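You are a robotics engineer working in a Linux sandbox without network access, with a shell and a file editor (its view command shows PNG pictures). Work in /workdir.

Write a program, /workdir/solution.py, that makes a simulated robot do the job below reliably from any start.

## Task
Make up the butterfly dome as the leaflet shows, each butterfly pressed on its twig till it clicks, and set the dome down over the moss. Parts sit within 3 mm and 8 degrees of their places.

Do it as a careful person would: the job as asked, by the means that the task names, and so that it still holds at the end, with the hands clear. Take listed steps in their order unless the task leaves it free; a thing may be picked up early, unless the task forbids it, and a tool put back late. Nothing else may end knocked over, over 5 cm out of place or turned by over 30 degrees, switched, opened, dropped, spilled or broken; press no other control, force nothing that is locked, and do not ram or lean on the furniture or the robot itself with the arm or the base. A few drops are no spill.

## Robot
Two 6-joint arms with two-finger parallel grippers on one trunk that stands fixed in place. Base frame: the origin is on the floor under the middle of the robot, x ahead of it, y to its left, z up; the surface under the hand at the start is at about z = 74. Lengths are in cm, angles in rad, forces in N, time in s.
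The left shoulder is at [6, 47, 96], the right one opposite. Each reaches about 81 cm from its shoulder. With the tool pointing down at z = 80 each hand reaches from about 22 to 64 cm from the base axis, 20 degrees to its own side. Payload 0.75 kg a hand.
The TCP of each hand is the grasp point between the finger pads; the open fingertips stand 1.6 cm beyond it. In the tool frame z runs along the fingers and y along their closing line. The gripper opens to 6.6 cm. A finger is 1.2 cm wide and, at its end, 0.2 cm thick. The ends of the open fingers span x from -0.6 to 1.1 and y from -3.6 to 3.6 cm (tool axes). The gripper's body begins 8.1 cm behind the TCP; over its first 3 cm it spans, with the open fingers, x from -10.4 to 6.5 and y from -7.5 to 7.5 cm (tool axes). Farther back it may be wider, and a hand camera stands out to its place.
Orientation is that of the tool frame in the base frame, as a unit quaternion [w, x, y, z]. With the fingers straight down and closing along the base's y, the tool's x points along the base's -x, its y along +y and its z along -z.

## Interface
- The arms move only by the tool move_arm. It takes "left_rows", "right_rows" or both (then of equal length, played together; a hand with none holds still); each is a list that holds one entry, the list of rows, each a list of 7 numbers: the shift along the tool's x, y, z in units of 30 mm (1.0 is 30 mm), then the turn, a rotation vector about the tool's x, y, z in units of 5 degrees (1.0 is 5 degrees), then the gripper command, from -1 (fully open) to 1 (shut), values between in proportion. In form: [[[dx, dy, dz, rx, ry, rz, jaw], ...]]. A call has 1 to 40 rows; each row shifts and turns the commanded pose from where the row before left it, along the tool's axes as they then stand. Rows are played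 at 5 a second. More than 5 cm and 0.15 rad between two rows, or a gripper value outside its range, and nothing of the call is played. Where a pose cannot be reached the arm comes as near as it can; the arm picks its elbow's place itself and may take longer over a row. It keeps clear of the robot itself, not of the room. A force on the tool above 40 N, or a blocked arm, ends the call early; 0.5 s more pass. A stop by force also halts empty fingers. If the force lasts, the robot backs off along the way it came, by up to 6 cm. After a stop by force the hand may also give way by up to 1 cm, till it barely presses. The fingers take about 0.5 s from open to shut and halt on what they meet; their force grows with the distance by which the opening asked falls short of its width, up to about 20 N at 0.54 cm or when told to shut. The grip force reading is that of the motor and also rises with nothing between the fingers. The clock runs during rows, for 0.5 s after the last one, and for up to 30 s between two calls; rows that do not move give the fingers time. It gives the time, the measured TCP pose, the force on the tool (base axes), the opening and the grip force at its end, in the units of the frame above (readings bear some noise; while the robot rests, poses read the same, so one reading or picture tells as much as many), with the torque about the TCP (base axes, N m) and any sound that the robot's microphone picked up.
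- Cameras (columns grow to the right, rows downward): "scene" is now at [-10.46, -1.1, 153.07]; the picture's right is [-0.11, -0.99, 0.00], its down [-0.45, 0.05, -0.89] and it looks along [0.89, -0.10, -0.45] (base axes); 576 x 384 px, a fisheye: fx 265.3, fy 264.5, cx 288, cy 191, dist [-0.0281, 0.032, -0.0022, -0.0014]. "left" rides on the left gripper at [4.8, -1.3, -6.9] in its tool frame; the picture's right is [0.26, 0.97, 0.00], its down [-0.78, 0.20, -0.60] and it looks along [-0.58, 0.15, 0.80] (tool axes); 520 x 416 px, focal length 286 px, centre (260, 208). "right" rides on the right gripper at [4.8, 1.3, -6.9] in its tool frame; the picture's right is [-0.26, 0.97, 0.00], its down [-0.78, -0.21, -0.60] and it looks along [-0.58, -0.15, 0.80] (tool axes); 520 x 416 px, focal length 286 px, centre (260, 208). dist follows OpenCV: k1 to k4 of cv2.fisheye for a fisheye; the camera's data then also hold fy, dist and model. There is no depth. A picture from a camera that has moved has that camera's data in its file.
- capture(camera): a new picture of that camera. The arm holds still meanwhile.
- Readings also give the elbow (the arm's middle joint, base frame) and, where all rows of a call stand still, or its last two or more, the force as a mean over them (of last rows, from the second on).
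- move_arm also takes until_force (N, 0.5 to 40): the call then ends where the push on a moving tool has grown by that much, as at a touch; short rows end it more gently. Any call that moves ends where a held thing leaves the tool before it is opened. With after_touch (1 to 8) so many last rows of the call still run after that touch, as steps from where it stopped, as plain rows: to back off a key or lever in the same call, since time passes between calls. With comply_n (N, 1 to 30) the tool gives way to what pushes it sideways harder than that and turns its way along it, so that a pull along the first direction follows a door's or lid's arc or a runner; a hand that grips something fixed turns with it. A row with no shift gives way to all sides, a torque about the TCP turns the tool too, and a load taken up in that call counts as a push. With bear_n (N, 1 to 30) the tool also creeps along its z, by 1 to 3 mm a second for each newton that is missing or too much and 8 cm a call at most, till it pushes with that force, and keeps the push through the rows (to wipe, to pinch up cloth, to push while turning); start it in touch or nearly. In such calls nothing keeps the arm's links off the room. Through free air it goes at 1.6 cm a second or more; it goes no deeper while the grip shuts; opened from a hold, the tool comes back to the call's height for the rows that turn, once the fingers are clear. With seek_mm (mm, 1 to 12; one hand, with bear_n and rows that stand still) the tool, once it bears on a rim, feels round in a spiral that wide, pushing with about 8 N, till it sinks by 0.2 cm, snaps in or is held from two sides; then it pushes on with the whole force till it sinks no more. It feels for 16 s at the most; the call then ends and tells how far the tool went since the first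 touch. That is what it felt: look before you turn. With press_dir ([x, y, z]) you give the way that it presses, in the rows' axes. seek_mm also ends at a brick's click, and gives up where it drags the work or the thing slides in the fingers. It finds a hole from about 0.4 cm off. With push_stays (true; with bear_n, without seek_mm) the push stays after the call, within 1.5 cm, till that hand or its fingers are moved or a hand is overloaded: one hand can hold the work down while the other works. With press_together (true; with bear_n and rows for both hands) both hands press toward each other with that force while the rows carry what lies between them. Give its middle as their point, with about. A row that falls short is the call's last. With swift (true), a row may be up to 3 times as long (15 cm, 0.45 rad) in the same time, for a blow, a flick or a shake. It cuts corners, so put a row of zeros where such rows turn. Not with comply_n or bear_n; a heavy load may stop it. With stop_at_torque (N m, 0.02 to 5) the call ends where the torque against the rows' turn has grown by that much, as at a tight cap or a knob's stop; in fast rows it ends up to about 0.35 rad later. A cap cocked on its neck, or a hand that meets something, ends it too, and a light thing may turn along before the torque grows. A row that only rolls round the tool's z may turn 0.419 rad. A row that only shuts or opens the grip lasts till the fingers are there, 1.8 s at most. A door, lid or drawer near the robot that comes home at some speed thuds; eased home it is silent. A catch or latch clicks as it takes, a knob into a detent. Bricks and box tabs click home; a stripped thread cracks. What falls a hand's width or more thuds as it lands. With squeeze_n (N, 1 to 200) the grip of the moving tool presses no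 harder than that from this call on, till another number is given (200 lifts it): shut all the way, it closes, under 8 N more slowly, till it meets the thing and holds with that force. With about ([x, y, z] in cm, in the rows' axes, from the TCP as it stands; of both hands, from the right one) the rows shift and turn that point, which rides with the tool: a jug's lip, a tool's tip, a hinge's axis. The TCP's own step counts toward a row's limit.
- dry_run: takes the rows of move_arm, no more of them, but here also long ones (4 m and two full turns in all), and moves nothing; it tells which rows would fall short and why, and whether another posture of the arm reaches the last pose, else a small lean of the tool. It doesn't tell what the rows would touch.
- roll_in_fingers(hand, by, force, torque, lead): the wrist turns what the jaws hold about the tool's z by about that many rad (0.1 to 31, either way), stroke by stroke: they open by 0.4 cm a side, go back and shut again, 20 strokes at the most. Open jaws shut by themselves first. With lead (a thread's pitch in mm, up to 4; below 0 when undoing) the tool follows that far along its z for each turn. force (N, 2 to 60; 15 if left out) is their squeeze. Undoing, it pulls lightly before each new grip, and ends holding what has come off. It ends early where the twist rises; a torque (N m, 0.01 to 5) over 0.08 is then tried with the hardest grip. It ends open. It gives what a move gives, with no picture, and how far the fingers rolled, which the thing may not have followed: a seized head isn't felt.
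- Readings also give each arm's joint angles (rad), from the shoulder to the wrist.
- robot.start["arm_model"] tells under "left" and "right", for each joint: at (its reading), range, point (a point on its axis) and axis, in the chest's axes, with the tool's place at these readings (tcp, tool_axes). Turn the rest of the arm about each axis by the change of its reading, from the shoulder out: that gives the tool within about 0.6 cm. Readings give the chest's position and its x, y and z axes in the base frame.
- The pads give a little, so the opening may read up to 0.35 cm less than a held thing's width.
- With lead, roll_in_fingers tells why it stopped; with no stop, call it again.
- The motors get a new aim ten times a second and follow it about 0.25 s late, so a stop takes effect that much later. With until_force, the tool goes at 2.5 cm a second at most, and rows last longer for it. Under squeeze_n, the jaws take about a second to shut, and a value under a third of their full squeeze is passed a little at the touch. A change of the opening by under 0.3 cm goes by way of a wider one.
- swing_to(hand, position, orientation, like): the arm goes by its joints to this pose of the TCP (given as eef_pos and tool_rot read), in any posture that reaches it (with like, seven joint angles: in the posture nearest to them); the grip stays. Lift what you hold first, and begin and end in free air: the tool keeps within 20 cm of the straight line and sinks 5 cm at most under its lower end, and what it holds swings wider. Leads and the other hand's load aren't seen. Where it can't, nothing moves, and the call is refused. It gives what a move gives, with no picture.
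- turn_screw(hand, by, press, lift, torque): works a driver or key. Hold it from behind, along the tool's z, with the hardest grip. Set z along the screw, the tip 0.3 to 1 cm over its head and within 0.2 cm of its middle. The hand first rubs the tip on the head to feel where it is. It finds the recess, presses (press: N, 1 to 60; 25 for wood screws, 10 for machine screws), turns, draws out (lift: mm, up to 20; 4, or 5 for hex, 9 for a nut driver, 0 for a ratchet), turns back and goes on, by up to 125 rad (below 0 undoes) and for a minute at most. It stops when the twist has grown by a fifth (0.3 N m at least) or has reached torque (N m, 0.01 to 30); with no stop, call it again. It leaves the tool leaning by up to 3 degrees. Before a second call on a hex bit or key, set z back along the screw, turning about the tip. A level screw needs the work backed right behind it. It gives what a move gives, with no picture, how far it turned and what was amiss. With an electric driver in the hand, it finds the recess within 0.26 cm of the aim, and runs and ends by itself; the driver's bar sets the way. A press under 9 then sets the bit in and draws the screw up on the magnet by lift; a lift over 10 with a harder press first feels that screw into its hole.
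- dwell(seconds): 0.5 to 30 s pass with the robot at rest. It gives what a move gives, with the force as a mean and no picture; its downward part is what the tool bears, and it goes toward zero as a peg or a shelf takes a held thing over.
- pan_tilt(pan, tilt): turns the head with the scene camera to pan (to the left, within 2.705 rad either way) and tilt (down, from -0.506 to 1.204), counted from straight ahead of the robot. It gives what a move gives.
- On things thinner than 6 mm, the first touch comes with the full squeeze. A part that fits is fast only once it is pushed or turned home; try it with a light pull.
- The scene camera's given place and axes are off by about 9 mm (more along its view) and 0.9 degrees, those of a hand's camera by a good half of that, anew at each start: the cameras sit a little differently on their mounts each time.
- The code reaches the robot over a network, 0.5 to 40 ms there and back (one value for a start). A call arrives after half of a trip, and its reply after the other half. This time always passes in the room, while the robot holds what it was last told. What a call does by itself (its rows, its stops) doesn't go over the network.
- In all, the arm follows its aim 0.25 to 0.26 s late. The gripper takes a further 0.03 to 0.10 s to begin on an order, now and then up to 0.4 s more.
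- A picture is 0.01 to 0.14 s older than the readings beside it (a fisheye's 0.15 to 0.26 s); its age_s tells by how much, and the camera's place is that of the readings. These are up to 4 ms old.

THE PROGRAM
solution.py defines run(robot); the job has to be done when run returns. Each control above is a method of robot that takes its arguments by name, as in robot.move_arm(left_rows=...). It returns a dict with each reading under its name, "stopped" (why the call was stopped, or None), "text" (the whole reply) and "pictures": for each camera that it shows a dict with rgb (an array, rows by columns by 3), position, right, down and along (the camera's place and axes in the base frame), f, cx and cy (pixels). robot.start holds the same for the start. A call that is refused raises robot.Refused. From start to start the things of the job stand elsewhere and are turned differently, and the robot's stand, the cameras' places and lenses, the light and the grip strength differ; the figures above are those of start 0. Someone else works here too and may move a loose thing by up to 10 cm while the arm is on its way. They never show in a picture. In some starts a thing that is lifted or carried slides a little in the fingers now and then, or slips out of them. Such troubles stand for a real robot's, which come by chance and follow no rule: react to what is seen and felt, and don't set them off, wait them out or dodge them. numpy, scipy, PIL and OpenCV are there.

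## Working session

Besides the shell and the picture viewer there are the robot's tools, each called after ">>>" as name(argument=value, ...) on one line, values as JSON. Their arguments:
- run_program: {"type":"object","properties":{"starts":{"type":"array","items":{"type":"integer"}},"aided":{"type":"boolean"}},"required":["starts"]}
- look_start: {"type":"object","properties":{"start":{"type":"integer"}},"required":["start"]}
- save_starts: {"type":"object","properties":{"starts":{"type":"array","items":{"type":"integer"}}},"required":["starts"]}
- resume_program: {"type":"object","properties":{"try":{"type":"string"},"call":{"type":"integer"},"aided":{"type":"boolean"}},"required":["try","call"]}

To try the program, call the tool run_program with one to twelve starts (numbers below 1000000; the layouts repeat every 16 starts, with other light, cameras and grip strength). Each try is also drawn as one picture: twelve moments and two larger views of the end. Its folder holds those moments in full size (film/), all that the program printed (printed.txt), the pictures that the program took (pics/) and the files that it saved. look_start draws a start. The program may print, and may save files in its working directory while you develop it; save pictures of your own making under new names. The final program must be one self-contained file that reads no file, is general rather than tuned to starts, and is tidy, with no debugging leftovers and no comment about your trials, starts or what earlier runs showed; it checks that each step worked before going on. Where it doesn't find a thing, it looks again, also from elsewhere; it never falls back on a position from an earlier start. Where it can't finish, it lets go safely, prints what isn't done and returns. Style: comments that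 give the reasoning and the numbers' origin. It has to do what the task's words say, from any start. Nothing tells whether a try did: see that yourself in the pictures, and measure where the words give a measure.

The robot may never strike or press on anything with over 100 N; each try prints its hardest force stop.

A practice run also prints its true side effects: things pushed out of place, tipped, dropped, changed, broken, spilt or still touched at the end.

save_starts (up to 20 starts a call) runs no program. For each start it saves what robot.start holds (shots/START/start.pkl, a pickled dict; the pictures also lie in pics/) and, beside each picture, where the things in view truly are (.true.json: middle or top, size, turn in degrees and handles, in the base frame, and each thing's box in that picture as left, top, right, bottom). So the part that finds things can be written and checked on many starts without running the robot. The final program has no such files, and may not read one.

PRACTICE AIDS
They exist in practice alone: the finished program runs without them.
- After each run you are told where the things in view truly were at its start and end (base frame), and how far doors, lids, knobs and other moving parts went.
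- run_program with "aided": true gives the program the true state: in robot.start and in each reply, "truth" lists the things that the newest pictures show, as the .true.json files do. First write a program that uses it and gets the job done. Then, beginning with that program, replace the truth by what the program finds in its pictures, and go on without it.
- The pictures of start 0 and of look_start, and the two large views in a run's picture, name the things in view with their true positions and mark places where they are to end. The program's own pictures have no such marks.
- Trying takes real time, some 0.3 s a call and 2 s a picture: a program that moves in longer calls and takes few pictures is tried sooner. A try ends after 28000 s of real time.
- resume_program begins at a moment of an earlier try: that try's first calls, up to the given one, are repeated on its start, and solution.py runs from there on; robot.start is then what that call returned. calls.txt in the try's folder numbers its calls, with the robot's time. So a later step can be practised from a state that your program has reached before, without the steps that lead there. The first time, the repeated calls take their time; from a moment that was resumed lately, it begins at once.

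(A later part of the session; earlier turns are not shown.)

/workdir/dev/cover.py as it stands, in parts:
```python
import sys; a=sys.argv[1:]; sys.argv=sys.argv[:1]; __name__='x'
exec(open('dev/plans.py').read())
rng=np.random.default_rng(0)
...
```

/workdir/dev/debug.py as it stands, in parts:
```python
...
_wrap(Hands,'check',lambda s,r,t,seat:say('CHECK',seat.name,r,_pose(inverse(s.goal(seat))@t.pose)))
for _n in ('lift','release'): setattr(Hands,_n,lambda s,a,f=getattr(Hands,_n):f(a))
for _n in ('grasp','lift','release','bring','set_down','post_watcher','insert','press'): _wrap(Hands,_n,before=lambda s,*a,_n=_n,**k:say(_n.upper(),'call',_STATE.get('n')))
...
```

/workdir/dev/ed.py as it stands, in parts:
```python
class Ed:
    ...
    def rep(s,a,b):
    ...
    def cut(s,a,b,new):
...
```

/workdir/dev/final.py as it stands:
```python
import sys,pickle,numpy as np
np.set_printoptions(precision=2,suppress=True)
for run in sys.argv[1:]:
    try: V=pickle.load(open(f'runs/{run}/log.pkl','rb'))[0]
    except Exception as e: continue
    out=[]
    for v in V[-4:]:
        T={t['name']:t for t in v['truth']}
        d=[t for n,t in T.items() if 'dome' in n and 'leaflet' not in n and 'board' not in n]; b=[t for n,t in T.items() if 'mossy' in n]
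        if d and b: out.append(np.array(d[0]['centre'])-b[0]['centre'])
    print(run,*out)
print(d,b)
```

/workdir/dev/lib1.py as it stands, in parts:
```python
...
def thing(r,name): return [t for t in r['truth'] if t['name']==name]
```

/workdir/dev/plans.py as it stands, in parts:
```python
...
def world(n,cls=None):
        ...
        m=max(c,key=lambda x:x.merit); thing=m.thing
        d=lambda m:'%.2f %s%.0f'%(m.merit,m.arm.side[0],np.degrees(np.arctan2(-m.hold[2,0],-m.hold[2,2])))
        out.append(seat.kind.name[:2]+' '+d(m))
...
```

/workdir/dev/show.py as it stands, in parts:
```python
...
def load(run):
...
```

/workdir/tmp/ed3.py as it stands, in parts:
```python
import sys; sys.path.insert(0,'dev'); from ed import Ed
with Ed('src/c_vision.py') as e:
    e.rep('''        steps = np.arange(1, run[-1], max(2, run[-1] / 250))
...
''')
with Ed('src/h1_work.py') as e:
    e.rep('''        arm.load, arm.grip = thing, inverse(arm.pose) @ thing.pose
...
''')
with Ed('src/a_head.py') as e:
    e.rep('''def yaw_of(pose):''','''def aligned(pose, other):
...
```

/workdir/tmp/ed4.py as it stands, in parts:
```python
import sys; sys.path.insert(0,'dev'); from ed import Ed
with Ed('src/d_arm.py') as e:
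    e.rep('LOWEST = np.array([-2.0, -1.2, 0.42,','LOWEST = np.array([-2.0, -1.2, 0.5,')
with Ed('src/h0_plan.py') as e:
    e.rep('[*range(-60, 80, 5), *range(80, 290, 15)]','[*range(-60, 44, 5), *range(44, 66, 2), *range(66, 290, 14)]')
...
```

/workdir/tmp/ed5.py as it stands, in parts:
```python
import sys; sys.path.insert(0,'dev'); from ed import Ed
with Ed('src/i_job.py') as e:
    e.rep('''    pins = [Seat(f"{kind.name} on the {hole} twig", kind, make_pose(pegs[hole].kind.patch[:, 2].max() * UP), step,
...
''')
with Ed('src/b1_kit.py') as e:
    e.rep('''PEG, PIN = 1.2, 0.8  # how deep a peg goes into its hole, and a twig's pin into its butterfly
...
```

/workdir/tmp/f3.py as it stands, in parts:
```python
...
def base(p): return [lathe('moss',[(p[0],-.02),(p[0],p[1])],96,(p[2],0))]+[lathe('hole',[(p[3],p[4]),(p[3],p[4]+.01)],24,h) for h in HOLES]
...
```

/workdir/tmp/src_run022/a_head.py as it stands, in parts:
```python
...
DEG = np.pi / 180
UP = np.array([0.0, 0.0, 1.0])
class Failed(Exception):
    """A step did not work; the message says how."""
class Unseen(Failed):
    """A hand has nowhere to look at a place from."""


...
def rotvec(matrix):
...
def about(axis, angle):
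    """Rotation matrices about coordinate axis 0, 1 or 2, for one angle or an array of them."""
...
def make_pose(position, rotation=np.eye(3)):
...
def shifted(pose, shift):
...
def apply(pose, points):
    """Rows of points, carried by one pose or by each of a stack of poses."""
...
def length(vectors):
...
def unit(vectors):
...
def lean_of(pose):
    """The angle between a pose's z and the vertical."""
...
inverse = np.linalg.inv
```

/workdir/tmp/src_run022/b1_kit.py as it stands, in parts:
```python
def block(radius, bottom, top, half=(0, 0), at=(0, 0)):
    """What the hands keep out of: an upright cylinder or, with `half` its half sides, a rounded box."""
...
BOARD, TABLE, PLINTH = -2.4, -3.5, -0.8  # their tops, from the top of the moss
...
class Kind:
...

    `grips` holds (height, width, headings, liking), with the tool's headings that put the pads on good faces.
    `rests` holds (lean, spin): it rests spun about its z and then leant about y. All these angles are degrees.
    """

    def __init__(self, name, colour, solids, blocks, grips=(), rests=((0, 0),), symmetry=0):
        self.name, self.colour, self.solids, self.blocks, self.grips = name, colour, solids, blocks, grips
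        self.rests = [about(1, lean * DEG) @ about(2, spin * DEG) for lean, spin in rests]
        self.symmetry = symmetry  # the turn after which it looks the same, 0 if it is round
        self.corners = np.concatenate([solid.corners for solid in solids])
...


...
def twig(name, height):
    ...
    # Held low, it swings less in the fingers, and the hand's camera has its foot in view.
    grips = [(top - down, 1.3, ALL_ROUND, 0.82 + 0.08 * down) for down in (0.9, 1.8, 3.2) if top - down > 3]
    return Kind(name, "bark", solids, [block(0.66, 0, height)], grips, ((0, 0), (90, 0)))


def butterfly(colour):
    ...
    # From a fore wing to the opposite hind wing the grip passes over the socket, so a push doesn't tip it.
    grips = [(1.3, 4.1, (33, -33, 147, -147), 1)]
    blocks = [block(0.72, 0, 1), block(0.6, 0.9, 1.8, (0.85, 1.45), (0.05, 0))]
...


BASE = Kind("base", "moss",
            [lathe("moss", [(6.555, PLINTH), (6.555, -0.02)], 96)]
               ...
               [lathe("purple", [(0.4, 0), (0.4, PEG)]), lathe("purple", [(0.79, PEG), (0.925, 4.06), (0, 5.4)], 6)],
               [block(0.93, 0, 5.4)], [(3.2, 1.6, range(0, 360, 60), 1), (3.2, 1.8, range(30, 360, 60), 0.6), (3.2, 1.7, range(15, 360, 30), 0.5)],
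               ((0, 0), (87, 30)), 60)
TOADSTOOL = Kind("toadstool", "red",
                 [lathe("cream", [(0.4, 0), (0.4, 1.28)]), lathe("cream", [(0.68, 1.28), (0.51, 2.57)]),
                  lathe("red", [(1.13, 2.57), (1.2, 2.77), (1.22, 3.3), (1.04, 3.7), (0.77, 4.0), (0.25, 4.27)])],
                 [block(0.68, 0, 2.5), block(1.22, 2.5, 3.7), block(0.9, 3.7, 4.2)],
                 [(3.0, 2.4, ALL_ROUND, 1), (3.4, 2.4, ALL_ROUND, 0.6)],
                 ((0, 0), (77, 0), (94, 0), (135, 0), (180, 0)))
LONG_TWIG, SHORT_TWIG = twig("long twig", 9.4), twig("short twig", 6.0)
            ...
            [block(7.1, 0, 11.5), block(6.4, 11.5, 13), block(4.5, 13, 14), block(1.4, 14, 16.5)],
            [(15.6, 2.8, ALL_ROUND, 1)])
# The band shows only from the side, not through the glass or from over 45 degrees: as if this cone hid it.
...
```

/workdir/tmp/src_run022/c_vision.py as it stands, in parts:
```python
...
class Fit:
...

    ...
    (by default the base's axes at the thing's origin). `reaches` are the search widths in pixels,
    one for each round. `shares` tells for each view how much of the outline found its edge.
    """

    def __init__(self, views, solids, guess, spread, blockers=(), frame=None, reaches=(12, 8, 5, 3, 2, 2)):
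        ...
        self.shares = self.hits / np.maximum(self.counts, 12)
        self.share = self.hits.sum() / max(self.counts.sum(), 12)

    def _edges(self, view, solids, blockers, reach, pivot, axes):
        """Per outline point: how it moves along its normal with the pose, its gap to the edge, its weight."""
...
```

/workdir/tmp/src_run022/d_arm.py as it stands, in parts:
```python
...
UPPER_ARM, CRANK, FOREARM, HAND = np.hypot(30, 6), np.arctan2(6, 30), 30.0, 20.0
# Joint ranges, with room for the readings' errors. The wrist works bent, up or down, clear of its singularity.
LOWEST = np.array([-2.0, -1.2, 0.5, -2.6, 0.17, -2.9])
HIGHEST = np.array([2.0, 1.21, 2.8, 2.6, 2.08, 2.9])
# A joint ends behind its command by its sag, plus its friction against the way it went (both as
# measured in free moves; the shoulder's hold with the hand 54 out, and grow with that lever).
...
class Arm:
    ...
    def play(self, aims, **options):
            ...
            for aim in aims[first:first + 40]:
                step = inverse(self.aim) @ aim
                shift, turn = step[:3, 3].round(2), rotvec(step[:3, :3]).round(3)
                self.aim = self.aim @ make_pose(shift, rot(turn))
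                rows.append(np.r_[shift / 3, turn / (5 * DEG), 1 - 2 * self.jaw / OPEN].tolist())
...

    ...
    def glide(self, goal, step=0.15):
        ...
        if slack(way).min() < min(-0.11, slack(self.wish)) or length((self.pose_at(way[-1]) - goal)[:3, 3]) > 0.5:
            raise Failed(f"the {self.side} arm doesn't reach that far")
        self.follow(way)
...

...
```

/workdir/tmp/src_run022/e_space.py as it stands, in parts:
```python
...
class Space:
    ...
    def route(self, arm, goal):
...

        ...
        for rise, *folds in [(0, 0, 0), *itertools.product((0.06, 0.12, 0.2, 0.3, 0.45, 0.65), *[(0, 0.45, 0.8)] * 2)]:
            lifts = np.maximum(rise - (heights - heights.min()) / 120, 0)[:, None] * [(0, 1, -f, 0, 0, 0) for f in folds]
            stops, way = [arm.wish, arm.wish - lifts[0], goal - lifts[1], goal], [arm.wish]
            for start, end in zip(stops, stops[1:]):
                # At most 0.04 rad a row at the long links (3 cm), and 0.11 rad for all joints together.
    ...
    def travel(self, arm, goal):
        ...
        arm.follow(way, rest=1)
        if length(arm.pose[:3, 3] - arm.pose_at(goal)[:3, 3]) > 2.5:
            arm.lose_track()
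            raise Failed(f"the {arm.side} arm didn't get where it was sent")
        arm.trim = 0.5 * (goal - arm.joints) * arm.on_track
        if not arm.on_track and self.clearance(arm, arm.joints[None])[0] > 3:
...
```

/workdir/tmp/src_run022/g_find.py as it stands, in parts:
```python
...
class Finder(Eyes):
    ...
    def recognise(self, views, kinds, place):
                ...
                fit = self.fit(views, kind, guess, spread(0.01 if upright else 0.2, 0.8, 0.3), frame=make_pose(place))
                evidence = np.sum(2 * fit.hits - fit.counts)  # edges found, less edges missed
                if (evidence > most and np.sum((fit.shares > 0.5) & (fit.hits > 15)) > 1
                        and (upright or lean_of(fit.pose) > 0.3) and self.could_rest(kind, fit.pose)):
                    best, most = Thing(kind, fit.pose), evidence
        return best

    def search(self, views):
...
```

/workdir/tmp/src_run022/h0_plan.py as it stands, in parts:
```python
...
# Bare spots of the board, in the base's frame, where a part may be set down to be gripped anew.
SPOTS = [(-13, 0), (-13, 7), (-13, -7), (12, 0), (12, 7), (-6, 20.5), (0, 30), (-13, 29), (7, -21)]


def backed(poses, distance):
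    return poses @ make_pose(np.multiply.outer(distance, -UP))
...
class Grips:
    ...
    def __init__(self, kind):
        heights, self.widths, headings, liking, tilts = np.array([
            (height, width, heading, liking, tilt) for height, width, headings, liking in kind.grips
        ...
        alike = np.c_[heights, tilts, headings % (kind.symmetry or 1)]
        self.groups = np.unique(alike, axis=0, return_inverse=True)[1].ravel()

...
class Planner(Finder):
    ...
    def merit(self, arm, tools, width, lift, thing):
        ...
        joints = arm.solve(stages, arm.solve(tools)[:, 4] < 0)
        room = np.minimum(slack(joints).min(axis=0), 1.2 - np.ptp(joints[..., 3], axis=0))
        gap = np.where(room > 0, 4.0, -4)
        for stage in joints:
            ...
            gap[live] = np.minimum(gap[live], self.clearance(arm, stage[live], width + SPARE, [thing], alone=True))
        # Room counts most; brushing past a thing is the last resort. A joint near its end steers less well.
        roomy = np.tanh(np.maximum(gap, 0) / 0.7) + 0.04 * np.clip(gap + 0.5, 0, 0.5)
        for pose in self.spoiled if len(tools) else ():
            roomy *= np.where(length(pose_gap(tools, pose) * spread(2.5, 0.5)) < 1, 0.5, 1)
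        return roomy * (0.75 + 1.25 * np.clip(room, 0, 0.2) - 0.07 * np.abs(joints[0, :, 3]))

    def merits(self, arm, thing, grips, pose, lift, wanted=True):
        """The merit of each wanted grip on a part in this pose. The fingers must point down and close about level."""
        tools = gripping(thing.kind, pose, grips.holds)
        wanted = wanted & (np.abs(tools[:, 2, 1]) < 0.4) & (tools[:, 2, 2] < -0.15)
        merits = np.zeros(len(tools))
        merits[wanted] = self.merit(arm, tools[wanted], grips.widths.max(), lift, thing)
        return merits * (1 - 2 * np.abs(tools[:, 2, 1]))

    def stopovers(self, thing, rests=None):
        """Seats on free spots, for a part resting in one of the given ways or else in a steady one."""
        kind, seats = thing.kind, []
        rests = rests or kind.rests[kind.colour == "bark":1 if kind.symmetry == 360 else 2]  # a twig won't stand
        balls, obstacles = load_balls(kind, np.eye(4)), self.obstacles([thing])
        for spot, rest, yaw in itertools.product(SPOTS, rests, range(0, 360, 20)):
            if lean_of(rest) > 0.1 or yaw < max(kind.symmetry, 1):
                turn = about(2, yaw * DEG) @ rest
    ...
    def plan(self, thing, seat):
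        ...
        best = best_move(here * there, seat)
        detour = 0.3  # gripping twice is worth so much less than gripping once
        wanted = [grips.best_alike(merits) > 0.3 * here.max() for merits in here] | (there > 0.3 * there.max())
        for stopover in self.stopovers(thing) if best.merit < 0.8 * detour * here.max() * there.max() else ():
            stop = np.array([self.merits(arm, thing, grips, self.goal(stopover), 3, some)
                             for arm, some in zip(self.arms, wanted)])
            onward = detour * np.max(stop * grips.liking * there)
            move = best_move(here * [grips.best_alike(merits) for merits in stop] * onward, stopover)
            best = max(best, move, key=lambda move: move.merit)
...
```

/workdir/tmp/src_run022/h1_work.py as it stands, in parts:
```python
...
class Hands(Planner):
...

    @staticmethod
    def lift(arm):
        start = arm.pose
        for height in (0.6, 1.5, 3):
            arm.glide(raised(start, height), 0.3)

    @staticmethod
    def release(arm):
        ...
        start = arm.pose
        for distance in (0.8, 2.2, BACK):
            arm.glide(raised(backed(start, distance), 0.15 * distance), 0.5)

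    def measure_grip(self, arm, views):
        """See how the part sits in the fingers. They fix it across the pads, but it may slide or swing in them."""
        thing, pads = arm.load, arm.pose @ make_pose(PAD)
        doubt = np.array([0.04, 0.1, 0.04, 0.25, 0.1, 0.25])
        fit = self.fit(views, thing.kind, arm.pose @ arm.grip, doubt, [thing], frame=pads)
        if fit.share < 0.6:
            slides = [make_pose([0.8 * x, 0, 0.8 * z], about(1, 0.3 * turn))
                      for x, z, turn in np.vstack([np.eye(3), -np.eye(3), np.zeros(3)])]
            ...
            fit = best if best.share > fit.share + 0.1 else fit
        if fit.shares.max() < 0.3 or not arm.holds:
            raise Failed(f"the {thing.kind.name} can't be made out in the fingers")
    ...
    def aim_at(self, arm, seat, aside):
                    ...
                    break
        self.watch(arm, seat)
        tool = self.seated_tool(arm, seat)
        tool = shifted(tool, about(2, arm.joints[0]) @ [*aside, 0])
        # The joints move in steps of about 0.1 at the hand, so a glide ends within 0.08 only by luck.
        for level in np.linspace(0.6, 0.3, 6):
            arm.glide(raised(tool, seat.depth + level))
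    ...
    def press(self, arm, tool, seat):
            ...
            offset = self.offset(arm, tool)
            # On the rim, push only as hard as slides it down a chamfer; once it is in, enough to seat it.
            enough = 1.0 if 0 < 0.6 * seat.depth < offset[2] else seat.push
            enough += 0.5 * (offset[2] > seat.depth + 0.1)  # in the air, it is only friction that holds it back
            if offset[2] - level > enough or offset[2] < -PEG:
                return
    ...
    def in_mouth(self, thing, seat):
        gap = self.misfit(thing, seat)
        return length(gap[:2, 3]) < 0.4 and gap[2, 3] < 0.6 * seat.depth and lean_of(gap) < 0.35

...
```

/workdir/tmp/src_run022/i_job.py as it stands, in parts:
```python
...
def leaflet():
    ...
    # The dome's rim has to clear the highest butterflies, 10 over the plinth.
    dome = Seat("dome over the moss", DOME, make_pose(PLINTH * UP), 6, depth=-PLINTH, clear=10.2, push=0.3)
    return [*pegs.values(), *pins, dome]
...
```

```bash
cd /workdir
sed -i 's/Unseen/Unreachable/g' src/*.py
cat > tmp/ed1.py <<'EOF'
import sys; sys.path.insert(0,'dev')
from ed import Ed
with Ed('src/a_head.py') as e:
    e.rep('"""A hand has nowhere to look at a place from."""','"""A hand can\'t get to where it would have to be, and has not moved."""')
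with Ed('src/d_arm.py') as e:
    e.rep('''HIGHEST = np.array([2.0, 1.21, 2.8, 2.6, 2.08, 2.9])
''','''HIGHEST = np.array([2.0, 1.2, 2.8, 2.6, 2.08, 2.9])
SHOULDER_END = 1.22  # where its range truly ends; this is what limits the reach low down
''')
    e.rep('''                step = inverse(self.aim) @ aim
                shift, turn = step[:3, 3].round(2), rotvec(step[:3, :3]).round(3)
''','''                joints = joints_for(aim, self.given_shoulder)
                joints[1] = min(joints[1], SHOULDER_END)
                step = inverse(self.aim) @ links(joints, self.given_shoulder)[1]
                shift, turn = step[:3, 3], rotvec(step[:3, :3])
                excess = max(1, length(shift) / 4.8, length(turn) / 0.145)  # what a row can't take goes into the next
                shift, turn = (shift / excess).round(2), (turn / excess).round(3)
''')
    e.rep('''raise Failed(f"the {self.side} arm doesn't reach that far")''','''raise Unreachable(f"the {self.side} arm doesn't reach that far")''')
with Ed('src/e_space.py') as e:
    e.rep('''            lifts = np.maximum(rise - (heights - heights.min()) / 120, 0)[:, None] * [(0, 1, -f, 0, 0, 0) for f in folds]
            stops, way = [arm.wish, arm.wish - lifts[0], goal - lifts[1], goal], [arm.wish]
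''','''            rises = np.maximum(rise - (heights - heights.min()) / 120, 0)
            first, last = [arm.wish, goal] + rises[:, None] * [(0, -1, fold, 0, 0, 0) for fold in folds]
            stops, way = [arm.wish, first, last, goal], [arm.wish]
            if first[4] * last[4] < 0:  # a straight wrist can't follow other joints' moves, so they wait till it's past
                straight = first + (last - first) * first[4] / (first[4] - last[4])
                stops[2:2] = [straight + np.sign(end[4]) * np.diag(LOWEST)[4] for end in (first, last)]
''')
    e.rep('''        if length(arm.pose[:3, 3] - arm.pose_at(goal)[:3, 3]) > 2.5:
''','''        if length(arm.pose[:3, 3] - arm.pose_at(goal)[:3, 3]) > 2.5 or np.abs(arm.joints - goal).max() > 0.5:
''')
    e.rep('arm.trim = 0.5 * (goal - arm.joints) * arm.on_track','arm.trim = np.clip(0.5 * (goal - arm.joints), -0.03, 0.03) * arm.on_track')
with Ed('src/c_vision.py') as e:
    e.rep('''    one for each round. `shares` tells for each view how much of the outline found its edge.
''','''    one for each round. `shares` tells for each view how much of the outline found its edge;
    `evidence` is the number of outline points that did, less those that didn't.
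''')
    e.rep('''        self.share = self.hits.sum() / max(self.counts.sum(), 12)
''','''        self.share = self.hits.sum() / max(self.counts.sum(), 12)
        self.evidence = np.sum(2 * self.hits - self.counts)
''')
with Ed('src/g_find.py') as e:
    e.rep('''                evidence = np.sum(2 * fit.hits - fit.counts)  # edges found, less edges missed
                if (evidence > most and''','''                if (fit.evidence > most and''')
    e.rep('''Thing(kind, fit.pose), evidence
        return best
''','''Thing(kind, fit.pose), fit.evidence
        if best and best.kind.colour == "bark" and lean_of(best.pose) > 0.3:
            best.pose = self.right_way_round(views, best)
        return best

    def right_way_round(self, views, twig):
        """A lying twig's ends differ by less than the views do among themselves, so each view weighs them alone."""
        def evidence(pose):
            return sum(self.fit([view], twig.kind, pose, spread(0.03, 0.2), reaches=(5, 3, 2, 2)).evidence
                       for view in views)

        return max((twig.pose @ turn @ make_pose(slide * UP) for turn in (np.eye(4), end_for_end(twig.kind))
                    for slide in np.linspace(-1.2, 1.2, 7)), key=evidence)
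''')
with Ed('src/b1_kit.py') as e:
    e.rep('''    `grips` holds (height, width, headings, liking), with the tool's headings that put the pads on good faces.
    `rests` holds (lean, spin): it rests spun about its z and then leant about y. All these angles are degrees.
    """

    def __init__(self, name, colour, solids, blocks, grips=(), rests=((0, 0),), symmetry=0):
        self.name, self.colour, self.solids, self.blocks, self.grips = name, colour, solids, blocks, grips
        self.rests = [about(1, lean * DEG) @ about(2, spin * DEG) for lean, spin in rests]
''','''    `grips` holds (x, y, z, width, headings, liking), with the tool's headings that put the pads on good faces.
    `steady` are the ways to set it down, and `tumbled` the other ways it may come to rest; each is (lean, spin),
    for spun about its z and then leant about y. All these angles are degrees.
    """

    def __init__(self, name, colour, solids, blocks, grips=(), steady=((0, 0),), tumbled=(), symmetry=0):
        self.name, self.colour, self.solids, self.blocks, self.grips = name, colour, solids, blocks, grips
        self.rests = [about(1, lean * DEG) @ about(2, spin * DEG) for lean, spin in (*steady, *tumbled)]
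        self.steady = self.rests[:len(steady)]
''')
    e.rep('grips = [(top - down, 1.3,','grips = [(0, 0, top - down, 1.3,')
    e.rep('''grips, ((0, 0), (90, 0)))
''','''grips, [(90, 0)], [(0, 0)])


def end_for_end(kind):
    """The pose, in a twig's own frame, that swaps its peg and its pin."""
    return make_pose((kind.height - PIN + PEG) * UP, about(1, np.pi))
''')
    e.cut('''    grips = [(1.3, 4.1''','''BASE = Kind''','''    grips = [(0.13, -0.2 * side, 1.3, 4.1, (33 * side, -147 * side), 1) for side in (-1, 1)]
    # To set a fallen one up again: by the two wings that point up, or by the socket.
    grips += [(0.95, 0, 1.55, 4.1, (0, 180), 0.5), (-0.85, 0, 1.45, 3.1, (0, 180), 0.5), (0, 0, 0, 1.45, (0, 180), 0.3)]
    grips += [(0, 1.25 * side, 1.4, 2.85, (90, -90), 0.5) for side in (-1, 1)]
    blocks = [block(0.72, 0, 1), block(0.6, 0.9, 1.8, (0.85, 1.45), (0.05, 0))]
    tumbled = (55, 0), (55, 180), (50, 105), (50, -105), (180, 0)
    return Kind(colour + " butterfly", colour, solids, blocks, grips, tumbled=tumbled, symmetry=360)


''')
    e.cut('''               [block(0.93, 0, 5.4)]''','''TOADSTOOL =''','''               [block(0.93, 0, 5.4)],
               [(0, 0, 3.2, 1.6, range(0, 360, 60), 1), (0, 0, 3.2, 1.8, range(30, 360, 60), 0.6),
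                (0, 0, 3.2, 1.7, range(15, 360, 30), 0.5)],  # across its flats, across its edges, and in between
               [(0, 0), (87, 30)], symmetry=60)
''')
    e.rep('''[(3.0, 2.4, ALL_ROUND, 1), (3.4, 2.4, ALL_ROUND, 0.6)],
                 ((0, 0), (77, 0), (94, 0), (135, 0), (180, 0)))''','''[(0, 0, 3.0, 2.4, ALL_ROUND, 1), (0, 0, 3.4, 2.4, ALL_ROUND, 0.6)],
                 [(0, 0), (75, 0)], [(94, 0), (135, 0), (180, 0)])''')
    e.rep('[(15.6, 2.8,','[(0, 0, 15.6, 2.8,')
EOF
python3 - <<'EOF'
import sys
sys.argv=sys.argv[:1]
exec(open('dev/load.py').read())
for k in (YELLOW,CRYSTAL):
    g=Grips(k); print(np.unique(apply(g.holds,PAD).round(2),axis=0))
p=YELLOW.patch
for d in ([0,1,0],[1,0,0],[-1,0,0]): print(d,p[np.argmax(p@d)])
h=p[p[:,0]<-.3]; print(h[np.argmax(h[:,1])])
EOF
python3 tmp/ed1.py; grep "found orange" runs/022_start22/trace.txt | head; grep -h "found blue" runs/022_start47/trace.txt | tail -4
```

```text
[[ 0.13 -0.2   1.3 ]
 [ 0.13  0.2   1.3 ]]
[[0.  0.  3.2]]
[0, 1, 0] [0.91 2.09 1.39]
[1, 0, 0] [ 1.42 -1.45  1.23]
[-1, 0, 0] [-1.44 -0.83  1.08]
[-0.75  1.62  1.27]
115    found orange butterfly [ 32.62 -20.08  75.92] lean 0.0 yaw -0
1105    found orange butterfly [37.97 -6.76 75.56] lean 56.3 yaw 32
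1129    found orange butterfly [37.97 -6.76 75.53] lean 56.0 yaw 32
1152    found orange butterfly [37.99 -6.76 75.51] lean 55.9 yaw 32
1176    found orange butterfly [37.97 -6.76 75.54] lean 55.7 yaw 32
1200    found orange butterfly [37.99 -6.75 75.5 ] lean 55.8 yaw 32
1223    found orange butterfly [37.97 -6.77 75.54] lean 55.9 yaw 32
1247    found orange butterfly [37.97 -6.79 75.57] lean 56.1 yaw 32
1270    found orange butterfly [37.97 -6.77 75.55] lean 56.1 yaw 32
1294    found orange butterfly [37.97 -6.78 75.55] lean 56.0 yaw 32
3238    found blue butterfly [62.05  0.87 77.82] lean 47.1 yaw -11
3271    found blue butterfly [61.23  0.07 77.57] lean 0.0 yaw 150
3296    found blue butterfly [61.7   0.81 77.96] lean 41.2 yaw -12
3384    found blue butterfly [61.22  0.82 78.06] lean 33.6 yaw -5
```

```bash
cd /workdir; cat > tmp/ed2.py <<'EOF'
import sys; sys.path.insert(0,'dev')
from ed import Ed
with Ed('src/b1_kit.py') as e:
    e.rep('''[(0.95, 0, 1.55, 4.1, (0, 180), 0.5), (-0.85, 0, 1.45, 3.1, (0, 180), 0.5), (0, 0, 0, 1.45, (0, 180), 0.3)]''',
          '''[(0.9, 0, 1.5, 4.15, (0, 180), 0.5), (-0.75, 0, 1.45, 3.2, (0, 180), 0.5), (0, 0, 0, 1.45, (0, 180), 0.5)]''')
    e.rep('(0, 1.25 * side, 1.4, 2.85','(0, 1.15 * side, 1.35, 2.85')
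with Ed('src/h0_plan.py') as e:
    e.rep('''(-13, 29), (7, -21)]
''','''(-13, 29), (7, -21)]
# No grip can turn a part all the way over. Set down halfway, it drops onto its side, and can be taken from there.
HALFWAY = [about(1, 90 * DEG), about(1, -90 * DEG)]
''')
    e.cut('''        heights, self.widths, headings''','''        self.groups =''','''        table = np.array([(*point, width, heading, liking, tilt) for *point, width, headings, liking in kind.grips
                          for heading in headings
                          for tilt in [*range(-60, 44, 5), *range(44, 66, 2), *range(66, 290, 8)]])
        self.points, (self.widths, headings, liking, tilts) = table[:, :3], table[:, 3:].T
        turns = tool_turn(headings * DEG, tilts * DEG)
        self.holds = make_pose(self.points - turns @ PAD, turns)
        self.central = length(self.points[:, :2]) < 0.3  # only these will do to press a part home
        # Tilted by 30 degrees, the hand's camera sees the part's foot and its seat best.
        self.liking = liking / (1 + np.abs(tilts - 30) / 200)
        alike = np.c_[self.points, tilts, headings % (kind.symmetry or 1)]
''')
    e.rep('''        # Room counts most; brushing past a thing is the last resort. A joint near its end steers less well.
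        roomy = np.tanh(np.maximum(gap, 0) / 0.7) + 0.04 * np.clip(gap + 0.5, 0, 0.5)
''','''        roomy = np.tanh(np.maximum(gap, 0) / 0.7) + 0.04 * np.clip(gap + 0.5, 0, 0.5)  # brushing past is a last resort
''')
    e.rep('''        return roomy * (0.75 + 1.25 * np.clip(room, 0, 0.2) - 0.07 * np.abs(joints[0, :, 3]))
''','''        # A joint near its end steers less well, and within 0.04 of it can't make up for a part that has swung.
        return roomy * np.tanh(room / 0.04) * (0.75 + 1.25 * np.minimum(room, 0.2) - 0.07 * np.abs(joints[0, :, 3]))
''')
    e.rep('''        room = np.minimum(slack(joints).min(axis=0), 1.2 - np.ptp(joints[..., 3], axis=0))
''','''        room = np.minimum(slack(joints).min(axis=0), 1.2 - np.ptp(joints[..., 3], axis=0)).clip(0)
''')
    e.cut('''        """The merit of each wanted grip''','''    def stopovers''','''        """The merit of each wanted grip on a part in this pose.

        The fingers must point down and close about level, and not on what lies beneath the rest of the part.
        """
        tools = gripping(thing.kind, pose, grips.holds)
        wanted = (wanted & (np.abs(tools[:, 2, 1]) < 0.4) & (tools[:, 2, 2] < -0.15)
                  & ((grips.points - thing.kind.mark) @ pose[2, :3] > -0.5))
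        merits = np.zeros(len(tools))
        for width in set(grips.widths[wanted]):
            these = wanted & (grips.widths == width)
            merits[these] = self.merit(arm, tools[these], width, lift, thing)
        return merits * (1 - 2 * np.abs(tools[:, 2, 1]))

''')
    e.rep('''        rests = rests or kind.rests[kind.colour == "bark":1 if kind.symmetry == 360 else 2]  # a twig won't stand
''','')
    e.rep('itertools.product(SPOTS, rests, range','itertools.product(SPOTS, rests or kind.steady, range')
    e.cut('''        detour = 0.3''','''            stop = np.array''','''        detour = 0.3  # gripping twice is worth so much less than gripping once
        if best.merit >= 0.8 * detour * here.max() * there.max():
            return best
        wanted = [grips.best_alike(merits) > 0.3 * here.max() for merits in here] | (there > 0.3 * there.max())
        upside_down = lean_of(thing.pose) > 2
        for stopover in self.stopovers(thing, thing.kind.steady + HALFWAY * int(upside_down)):
''')
    e.rep('onward = detour * np.max(stop * grips.liking * there)','onward = detour * max(np.max(stop * grips.liking * there), 0.05 * upside_down)')
with Ed('src/h1_work.py') as e:
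    e.rep('''        start = arm.pose
        for height in (0.6, 1.5, 3):
            arm.glide(raised(start, height), 0.3)
''','''        """Raise the hand straight up by 3, or as far as it reaches."""
        start = arm.pose
        with contextlib.suppress(Unreachable):
            for height in (0.6, 1.5, 3):
                arm.glide(raised(start, height), 0.3)
''')
    e.rep('''        for distance in (0.8, 2.2, BACK):
            arm.glide(raised(backed(start, distance), 0.15 * distance), 0.5)
''','''        try:
            for distance in (0.8, 2.2, BACK):
                arm.glide(raised(backed(start, distance), 0.15 * distance), 0.5)
        except Unreachable:
            self.lift(arm)
''')
    e.rep('''    @staticmethod
    def release(arm):''','''    def release(self, arm):''')
    e.cut('''        if fit.share < 0.6:
            slides''','''        if fit.shares.max() < 0.3''','''        if fit.shares.mean() < 0.65:
            slides = [make_pose([0.8 * x, 0, 0.8 * z], about(1, 0.25 * turn))
                      for x, z, turn in np.vstack([np.eye(3), -np.eye(3), np.zeros(3)])]
            best = max((self.fit(views, thing.kind, pads @ slide @ make_pose(-PAD) @ arm.grip, 2 * doubt, [thing],
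                                 frame=pads, reaches=WIDE) for slide in slides), key=lambda fit: fit.shares.mean())
            fit = best if best.shares.mean() > fit.shares.mean() + 0.1 / len(views) else fit
''')
    e.rep('''            self.watch(arm, seat)
            if self.in_mouth(arm.load, seat):
                tool =''','''            self.watch(arm, seat)
            if lean_of(arm.load.pose) > 0.35:
                raise Failed(f"the {seat.kind.name} has swung in the fingers")
            if self.in_mouth(arm.load, seat):
                tool =''')
    e.cut('''            # On the rim, push only''','''            if offset[2] - level''','''            if offset[2] > seat.depth + 0.1:  # in the air, where only friction holds it back
                enough = 1.5
            elif offset[2] > 0.6 * seat.depth > 0:  # on the rim: only as hard as slides it down a chamfer
                enough = 1.0
            else:  # in its seat; at the bottom only a butterfly needs more than a touch
                enough = seat.push if offset[2] > 0.1 or seat.holder else min(seat.push, 0.7)
''')
    e.rep('length(gap[:2, 3]) < 0.4 and','length(gap[:2, 3]) < 0.7 and')
with Ed('src/i_job.py') as e:
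    e.rep('clear=10.2, push=0.3)','clear=10.2, push=0.6)')
EOF
python3 tmp/ed2.py; sed -i "s/^for _n in ('lift','release'): setattr/for _n in ('lift',): setattr/" dev/debug.py
python3 - <<'EOF'
import re
s=open('dev/plans.py').read()
s=s.replace("""np.degrees(np.arctan2(-m.hold[2,0],-m.hold[2,2])))""","""np.degrees(np.arctan2(-m.hold[2,0],-m.hold[2,2])))+(lambda r:'' if r>.08 else '!%.0f'%(100*r))(slack(m.arm.solve(m.thing.pose@m.hold)))""")
open('dev/plans.py','w').write(s)
EOF
(python3 dev/plans.py 15 1 11 8 12 6 0 > tmp/p1.txt &  python3 dev/plans.py 3 7 13 2 4 5 9 10 14 > tmp/p2.txt; wait); cat tmp/p1.txt tmp/p2.txt
```

```text
15 cr 0.08 l30 VIA [-13.   7.] lean 0 0.26 r52 (4s) | to 0.72 r40 | to 0.72 l52 | lo 0.62 r74!8 | sh 0.55 l48 | lo 0.89 l46 | sh 0.85 l40 | ye 0.49 r48 | pi 0.94 r25 | bl 0.22 r30 VIA [-13.  -0.] lean 0 0.83 l44 (3s) | or 0.83 r48 | do 0.86 r50
1 cr 0.63 l52 | to 0.76 l35 | to 0.75 l35 | lo 0.85 r46 | sh 0.70 l40 | lo 1.04 l35 | sh 0.89 l30 | ye 0.60 r46 | pi 0.87 r25 | bl 0.29 r54 | or 0.84 r46 | do 0.94 r44
11 cr 0.88 r30 | to 0.68 r35 | to 0.15 l56 | lo 1.09 r30 | sh 0.87 r25 | lo 1.02 r35 | sh 0.85 l35 | ye 0.90 r30 | pi 0.78 r20 | bl 0.89 r20 | or 0.86 r10 | do 1.04 r30
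8 ? | to 0.82 l25 | to 0.79 l30 | lo 1.10 r30 | sh 0.82 r35 | lo 1.07 l30 | sh 0.87 l25 | ye 0.88 r15 | pi 0.78 r20 | bl 0.85 r20 | or 0.84 r10 | do 1.03 r30
12 cr 0.74 r40 | to 0.82 l30 | to 0.01 l60!0 | lo 0.99 r40 | sh 0.80 l30 | lo 1.08 l30 | sh 0.89 l30 | ye 0.88 r20 | pi 0.72 r25 | bl 0.52 r46 | or 0.80 r15 | do 1.00 r35
6 cr 0.88 l25 | to 0.82 l30 | to 0.80 l25 | lo 1.03 l30 | sh 0.81 l20 | lo 1.06 l30 | sh 0.87 l25 | ye 0.94 l30 | pi 0.65 r20 | bl 0.82 l35 | or 0.82 r40 | do 1.00 r35
0 cr 0.84 l25 | to 0.81 l25 | to 0.81 l30 | lo 1.04 l30 | sh 0.81 l30 | lo 1.07 l25 | sh 0.89 l30 | ye 0.87 l35 | pi 0.80 r25 | bl 0.60 l44!8 | or 0.86 r46 | do 0.93 r44
3 cr 0.90 r30 | to 0.78 l40 | to 0.45 r-55 | lo 1.10 r30 | sh 0.80 r35 | lo 1.05 l30 | sh 0.89 l30 | ye 0.91 r15 | pi 0.79 r20 | bl 0.94 r20 | or 0.87 r10 | do 1.03 r30
7 cr 0.00 r114 VIA [-12.  -9.] lean 87 0.37 r48 (5s) | to 0.80 r30 | to 0.76 l30 | lo 1.07 r30 | sh 0.81 l30 | lo 1.07 l25 | sh 0.89 l30 | ye 0.90 r15 | pi 0.79 r20 | bl 0.92 r20 | or 0.87 r10 | do 1.04 r30
13 cr 0.78 l25 | to 0.23 r-40 | to 0.15 l90 VIA [-14.   9.] lean 75 0.71 r66 (10s) | lo 1.07 r30 | sh 0.81 l30 | lo 1.07 l25 | sh 0.89 l30 | ye 0.90 r15 | pi 0.79 r20 | bl 0.92 r20 | or 0.87 r10 | do 1.04 r30
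2 cr 0.89 r30 | to 0.81 l30 | to 0.71 l35 | lo 0.99 r40 | sh 0.80 l30 | lo 1.08 l30 | sh 0.89 l30 | ye 0.88 r20 | pi 0.72 r25 | bl 0.52 r46 | or 0.80 r15 | do 1.00 r35
4 cr 0.88 l30 | to 0.83 r30 | to 0.83 l30 | lo 1.04 l30 | sh 0.81 l30 | lo 1.07 l25 | sh 0.89 l30 | ye 0.87 l35 | pi 0.80 r25 | bl 0.60 l44!8 | or 0.86 r46 | do 0.93 r44
5 ? | to 0.82 l30 | to 0.79 l30 | lo 1.09 l30 | sh 0.81 l30 | lo 1.07 l25 | sh 0.89 l30 | ye 0.87 l35 | pi 0.80 r25 | bl 0.60 l44!8 | or 0.86 r46 | do 0.93 r44
9 cr 0.88 l30 | to 0.82 l30 | to 0.78 l15 | lo 1.03 l30 | sh 0.81 l20 | lo 1.06 l30 | sh 0.87 l25 | ye 0.94 l30 | pi 0.65 r20 | bl 0.82 l35 | or 0.82 r40 | do 1.00 r35
10 cr 0.30 l30!3 | to 0.84 l30 | to 0.82 r25 | lo 0.99 r40 | sh 0.80 l30 | lo 1.08 l30 | sh 0.89 l30 | ye 0.88 r20 | pi 0.72 r25 | bl 0.49 r46 | or 0.80 r15 | do 1.00 r35
14 cr 0.81 l40 | to 0.84 r30 | to 0.80 l30 | lo 0.99 r40 | sh 0.80 l30 | lo 1.08 l30 | sh 0.89 l30 | ye 0.88 r20 | pi 0.72 r25 | bl 0.49 r46 | or 0.80 r15 | do 1.00 r35
```

```bash
cd /workdir; cat > tmp/ed3.py <<'EOF'
import sys; sys.path.insert(0,'dev')
from ed import Ed
with Ed('src/d_arm.py') as e:
    e.cut('# Joint ranges, with room','# A joint ends behind','''# Joint ranges, with room for the readings' errors; only the shoulder's is used in full, for it limits the reach.
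# The wrist works bent, up or down, clear of its singularity.
LOWEST = np.array([-2.0, -1.2, 0.5, -2.6, 0.17, -2.9])
HIGHEST = np.array([2.0, 1.22, 2.8, 2.6, 2.08, 2.9])
''')
    e.rep('min(joints[1], SHOULDER_END)','min(joints[1], HIGHEST[1])')
with Ed('src/h0_plan.py') as e:
    e.cut('''        # A joint near its end''','''    def merits''','''        # A joint near its end steers less well, and at its very end can't make up for a part that has swung.
        handy = np.interp(room, (0, 0.06, 0.2), (0.2, 0.8, 1))
        return roomy * handy * (1 - 0.07 * np.abs(joints[0, :, 3]))

''')
    e.rep('axis=0)).clip(0)','axis=0))')
EOF
python3 tmp/ed3.py; cat > tmp/t2.py <<'EOF'
import sys; A=sys.argv[1:]; sys.argv=sys.argv[:1]; __name__='x'
exec(open('dev/plans.py').read())
rng=np.random.default_rng(0)
for n,si in [tuple(map(int,a.split(':'))) for a in A]:
  for k in range(4):
    b=world(n); seats=leaflet(); seat=seats[si]
    for t in [t for t in b.things if t.kind is seat.kind]:
        a=b.nearest_arms(t.mark)[0]; t.pose=shifted(t.pose,unit((t.mark-a.shoulder)*[1,1,0])*.4*k)
        m=b.plan(t,seat)
        if m.merit<.5: 
            T=gripping(t.kind,t.pose,m.hold); q=m.arm.solve(T)
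            print(n,k,t.mark,'lean %.0f'%np.degrees(lean_of(t.pose)),'%.4f'%m.merit,m.arm.side,q,'gap %.2f'%b.clearance(m.arm,q[None],m.width+1,[t],True)[0],'wtilt %.0f'%np.degrees(np.arcsin(-T[2,0])),m.seat.name[:8],flush=True)
EOF
(python3 tmp/t2.py 12:2 10:0 11:2 15:0 > tmp/p1.txt & python3 tmp/t2.py 7:0 13:2 > tmp/p2.txt; wait); cat tmp/p1.txt tmp/p2.txt
```

```text
12 0 [63.8  -0.3  78.48] lean 0 0.1476 left [-0.67  1.21  0.69 -0.14  0.34  0.17] gap 1.24 wtilt 52 toadstoo
12 1 [64.11 -0.05 78.48] lean 0 0.1232 left [-0.67  1.21  0.68 -0.15  0.35  0.19] gap 1.42 wtilt 52 toadstoo
12 2 [64.42  0.2  78.48] lean 0 0.0955 left [-0.66  1.22  0.66 -0.17  0.36  0.2 ] gap 1.63 wtilt 52 toadstoo
12 3 [64.73  0.45 78.48] lean 0 0.0914 left [-0.7   1.22  0.69  0.38  0.32 -0.45] gap 0.73 wtilt 54 toadstoo
10 0 [55.3 10.8 77.8] lean 0 0.4701 left [-0.82  1.18  0.61  0.63  1.35 -1.64] gap 1.06 wtilt 35 crystal 
10 1 [55.62 10.56 77.8 ] lean 0 0.2925 left [-0.87  1.04  1.    0.96  1.06 -1.77] gap 0.78 wtilt 48 crystal 
10 2 [55.94 10.33 77.8 ] lean 0 0.3200 left [-0.86  1.05  0.96  0.91  1.07 -1.72] gap 1.01 wtilt 46 crystal 
10 3 [56.27 10.09 77.8 ] lean 0 0.3159 left [-0.86  1.07  0.92  0.9   1.08 -1.7 ] gap 1.05 wtilt 46 crystal 
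11 0 [61.3   4.8  78.48] lean 0 0.1666 left [-0.48  1.12  0.93 -1.2   0.65  1.6 ] gap 0.22 wtilt 56 toadstoo
11 1 [61.62  4.56 78.48] lean 0 0.1778 left [-0.49  1.14  0.89 -1.18  0.66  1.57] gap 0.24 wtilt 56 toadstoo
11 2 [61.94  4.31 78.48] lean 0 0.2212 left [-0.49  1.15  0.86 -1.16  0.67  1.54] gap 0.32 wtilt 56 toadstoo
11 3 [62.25  4.07 78.48] lean 0 0.2404 left [-0.49  1.18  0.79 -1.05  0.69  1.43] gap 0.48 wtilt 54 toadstoo
15 0 [61.9 19.3 77.8] lean 0 0.1023 left [-0.44  0.85  1.25 -0.12  0.53  0.2 ] gap 1.67 wtilt 30 stopover
15 1 [62.26 19.12 77.8 ] lean 0 0.1000 left [-0.44  0.86  1.22 -0.11  0.54  0.2 ] gap 1.37 wtilt 30 stopover
15 2 [62.62 18.94 77.8 ] lean 0 0.0966 left [-0.44  0.84  1.3  -0.18  0.4   0.26] gap 1.43 wtilt 35 stopover
15 3 [62.98 18.77 77.8 ] lean 0 0.0926 left [-0.44  0.85  1.27 -0.17  0.42  0.26] gap 1.14 wtilt 35 stopover
7 0 [25.6 11.6 74.8] lean 87 0.0040 right [ 1.16  0.92  1.22  0.51  0.6  -1.47] gap 0.40 wtilt 26 stopover
7 1 [25.79 11.25 74.8 ] lean 87 0.0076 right [ 1.03  1.05  1.05  0.9   0.94 -1.7 ] gap 0.25 wtilt 43 stopover
7 2 [25.99 10.9  74.8 ] lean 87 0.0114 right [ 1.03  1.04  1.06  0.9   0.94 -1.71] gap 0.32 wtilt 43 stopover
7 3 [26.18 10.55 74.8 ] lean 87 0.0185 right [ 1.06  1.03  1.02  0.7   0.95 -1.53] gap 0.54 wtilt 35 stopover
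13 0 [44.09 32.52 75.21] lean 94 0.1474 left [-0.4   0.56  1.85  0.1   0.76  1.19] gap 1.09 wtilt -4 stopover
13 0 [57.5  -7.8  78.48] lean 0 0.4780 right [ 0.86  1.09  0.89 -0.9   0.97  1.58] gap 0.68 wtilt 46 toadstoo
13 1 [44.46 32.38 75.21] lean 94 0.1470 left [-0.4   0.57  1.83  0.1   0.77  1.19] gap 1.08 wtilt -4 stopover
13 2 [44.84 32.24 75.21] lean 94 0.1614 left [-0.61  0.65  1.79  0.65  0.92  0.56] gap 0.38 wtilt -28 toadstoo
13 3 [45.21 32.1  75.21] lean 94 0.1873 left [-0.61  0.66  1.77  0.65  0.93  0.57] gap 0.38 wtilt -28 toadstoo
```

```bash
cd /workdir; grep -E "PLAN crystal|found crystal" runs/022_start39/trace.txt runs/021_start7/trace.txt | cut -c1-190; cat > tmp/t3.py <<'EOF'
import sys; A=sys.argv[1:]; sys.argv=sys.argv[:1]; __name__='x'
exec(open('dev/plans.py').read())
rng=np.random.default_rng(int(A[0]))
def rest_at(b,kind,rest,xy,yaw,z):
    R=about(2,yaw)@rest; c=kind.corners@R.T
    return b.base.pose@make_pose([xy[0]-c[:,0].mean(),xy[1]-c[:,1].mean(),z-c[:,2].min()],R)
for it in range(18):
    n=int(rng.choice([0,1,2,6,11,15])); b=world(n); seats=leaflet(); si=int(rng.choice([7,8,9,10]))
    for s in seats[:si]:
        t=[t for t in b.things if t.kind is s.kind and t not in [x.thing for x in seats]][0]; t.pose=b.goal(s); s.thing=t
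    seat=seats[si]; t=[t for t in b.things if t.kind is seat.kind][0]; r=it%6
    while True:
        xy=rng.uniform([-15,-20],[0,0])
        if length(xy)>11.5 and b.point_gaps(apply(b.base.pose,[[*xy,-1.5]]),b.obstacles([t]))[0]>2: break
    t.pose=rest_at(b,t.kind,t.kind.rests[r],xy,rng.uniform(0,6.3),BOARD); t0=time.time(); m=b.plan(t,seat)
    T=gripping(t.kind,t.pose,m.hold)
    print(n,si,'rest',r,xy,'%.4f'%m.merit,m.arm.side,apply(m.hold,PAD),'wtilt %.0f'%np.degrees(np.arcsin(-T[2,0])),m.seat.name[:8],'lean %.0f'%np.degrees(lean_of(m.seat.pose)),'%.0fs'%(time.time()-t0),flush=True)
EOF
(python3 tmp/t3.py 0 > tmp/p1.txt & python3 tmp/t3.py 1 > tmp/p2.txt; wait); cat tmp/p1.txt tmp/p2.txt
```

```text
runs/022_start39/trace.txt:110    found crystal [26.84  9.83 74.66] lean 88.1 yaw 157
runs/022_start39/trace.txt:166 PLAN crystal in the rear hole from [25.27 11.98 74.74] 0.00 right [24.75 12.33 75.51] tilt 19 head 127 stopover 3.7s
runs/022_start39/trace.txt:246 PLAN crystal in the rear hole from [25.27 11.98 74.74] 0.01 left [25.15 12.14 75.48] tilt 4 head -53 stopover 3.4s
runs/022_start39/trace.txt:333 PLAN crystal in the rear hole from [25.27 11.98 74.74] 0.01 left [25.15 12.14 75.48] tilt 4 head -53 stopover 3.7s
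runs/022_start39/trace.txt:385 PLAN crystal in the rear hole from [30.91 28.04 75.87] 0.41 left [31.48 29.13 76.19] tilt -42 head 62 crystal  0.1s
runs/021_start7/trace.txt:112    found crystal [27.01  9.84 74.74] lean 87.3 yaw 158
runs/021_start7/trace.txt:128 PLAN crystal in the rear hole from [25.38 11.99 74.86] 0.00 right [24.89 12.31 75.64] tilt 22 head 127 stopover 3.2s
runs/021_start7/trace.txt:198 PLAN crystal in the rear hole from [25.38 11.99 74.86] 0.02 left [25.28 12.13 75.6 ] tilt 2 head -53 stopover 3.1s
runs/021_start7/trace.txt:279 PLAN crystal in the rear hole from [25.38 11.99 74.86] 0.02 left [25.28 12.13 75.6 ] tilt 2 head -53 stopover 3.0s
runs/021_start7/trace.txt:332 PLAN crystal in the rear hole from [31.4  27.8  75.84] 0.35 left [31.97 28.88 76.19] tilt -41 head 62 crystal  0.1s
15 9 rest 0 [-10.95 -19.18] 0.1580 right [ 0.13 -0.2   1.3 ] wtilt 0 stopover lean 0 3s
1 10 rest 1 [-14.96  -2.85] 0.4185 right [-0.75  0.    1.45] wtilt -5 orange b lean 0 0s
11 9 rest 2 [-12.37  -2.74] 0.1239 right [0.9 0.  1.5] wtilt -25 stopover lean 0 6s
0 8 rest 3 [ -8.66 -19.43] 0.0627 right [0.   1.15 1.35] wtilt 5 stopover lean 0 7s
0 9 rest 4 [ -9.17 -17.3 ] 0.0677 right [ 0.   -1.15  1.35] wtilt -24 stopover lean 0 6s
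15 9 rest 5 [ -9.93 -12.17] 0.0040 right [0. 0. 0.] wtilt -42 stopover lean 90 4s
1 7 rest 0 [-11.41  -2.47] 0.7498 left [0.13 0.2  1.3 ] wtilt 30 yellow b lean 0 0s
11 8 rest 1 [-12.75 -10.99] 0.4517 right [-0.75  0.    1.45] wtilt -25 pink but lean 0 0s
11 7 rest 2 [-14.22 -11.91] 0.1062 right [0.9 0.  1.5] wtilt -25 stopover lean 0 6s
15 7 rest 3 [ -0.87 -12.7 ] 0.0000 left [0.13 0.2  1.3 ] wtilt -42 yellow b lean 0 0s
6 9 rest 4 [ -3.21 -11.71] 0.0000 left [0.13 0.2  1.3 ] wtilt -16 blue but lean 0 0s
11 9 rest 5 [-11.51  -3.96] 0.0038 right [0. 0. 0.] wtilt -34 stopover lean 90 8s
15 8 rest 0 [-14.57  -5.62] 0.9267 right [ 0.13 -0.2   1.3 ] wtilt 25 pink but lean 0 0s
0 10 rest 1 [-14.01  -3.17] 0.4171 right [-0.75  0.    1.45] wtilt -3 orange b lean 0 0s
6 8 rest 2 [-11.37  -2.24] 0.0666 left [0.9 0.  1.5] wtilt -25 stopover lean 0 9s
0 7 rest 3 [-12.82 -11.87] 0.1134 left [0.   1.15 1.35] wtilt 24 yellow b lean 0 0s
15 7 rest 4 [ -2.55 -19.8 ] 0.0001 right [ 0.   -1.15  1.35] wtilt 48 stopover lean 0 4s
0 7 rest 5 [-13.1  -2.7] 0.0033 left [0. 0. 0.] wtilt 46 stopover lean 90 12s
2 9 rest 0 [ -0.77 -13.76] 0.2080 right [ 0.13 -0.2   1.3 ] wtilt 30 stopover lean 0 7s
1 10 rest 1 [-14.59  -4.93] 0.4555 right [-0.75  0.    1.45] wtilt -20 orange b lean 0 0s
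11 8 rest 2 [ -8.2  -17.32] 0.0049 right [0.9 0.  1.5] wtilt -45 pink but lean 0 0s
15 7 rest 3 [-10.79 -10.3 ] 0.0462 right [0.   1.15 1.35] wtilt -3 stopover lean 0 4s
11 10 rest 4 [-13.26  -7.53] 0.2702 right [ 0.   -1.15  1.35] wtilt -19 orange b lean 0 0s
2 9 rest 5 [-14.06  -7.17] 0.0147 right [0. 0. 0.] wtilt 46 stopover lean 90 11s
1 9 rest 0 [-13.78  -2.9 ] 0.8924 left [0.13 0.2  1.3 ] wtilt 35 blue but lean 0 0s
15 10 rest 1 [ -7.92 -14.52] 0.3575 right [-0.75  0.    1.45] wtilt 11 orange b lean 0 0s
15 9 rest 2 [-14.63  -6.53] 0.0754 right [0.9 0.  1.5] wtilt -20 stopover lean 0 3s
15 10 rest 3 [-11.32  -4.63] 0.0035 right [0.   1.15 1.35] wtilt 11 stopover lean 0 2s
15 10 rest 4 [-14.06  -3.49] 0.0642 right [ 0.   -1.15  1.35] wtilt 3 stopover lean 0 2s
0 8 rest 5 [-12.32 -12.07] 0.0021 right [0. 0. 0.] wtilt 54 stopover lean 90 10s
6 8 rest 0 [ -8.68 -17.88] 0.4330 right [ 0.   -1.15  1.35] wtilt 30 pink but lean 0 0s
11 8 rest 1 [-12.06  -0.08] 0.3158 right [-0.75  0.    1.45] wtilt -25 pink but lean 0 0s
0 8 rest 2 [-13.07 -12.48] 0.1117 left [0.9 0.  1.5] wtilt -25 stopover lean 0 8s
2 9 rest 3 [ -9.52 -11.03] 0.0555 left [0.   1.15 1.35] wtilt -24 blue but lean 0 0s
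0 7 rest 4 [ -7.49 -18.46] 0.0017 right [ 0.   -1.15  1.35] wtilt 19 yellow b lean 0 0s
6 7 rest 5 [-13.01  -9.88] 0.0035 left [0. 0. 0.] wtilt -34 stopover lean 90 14s
```

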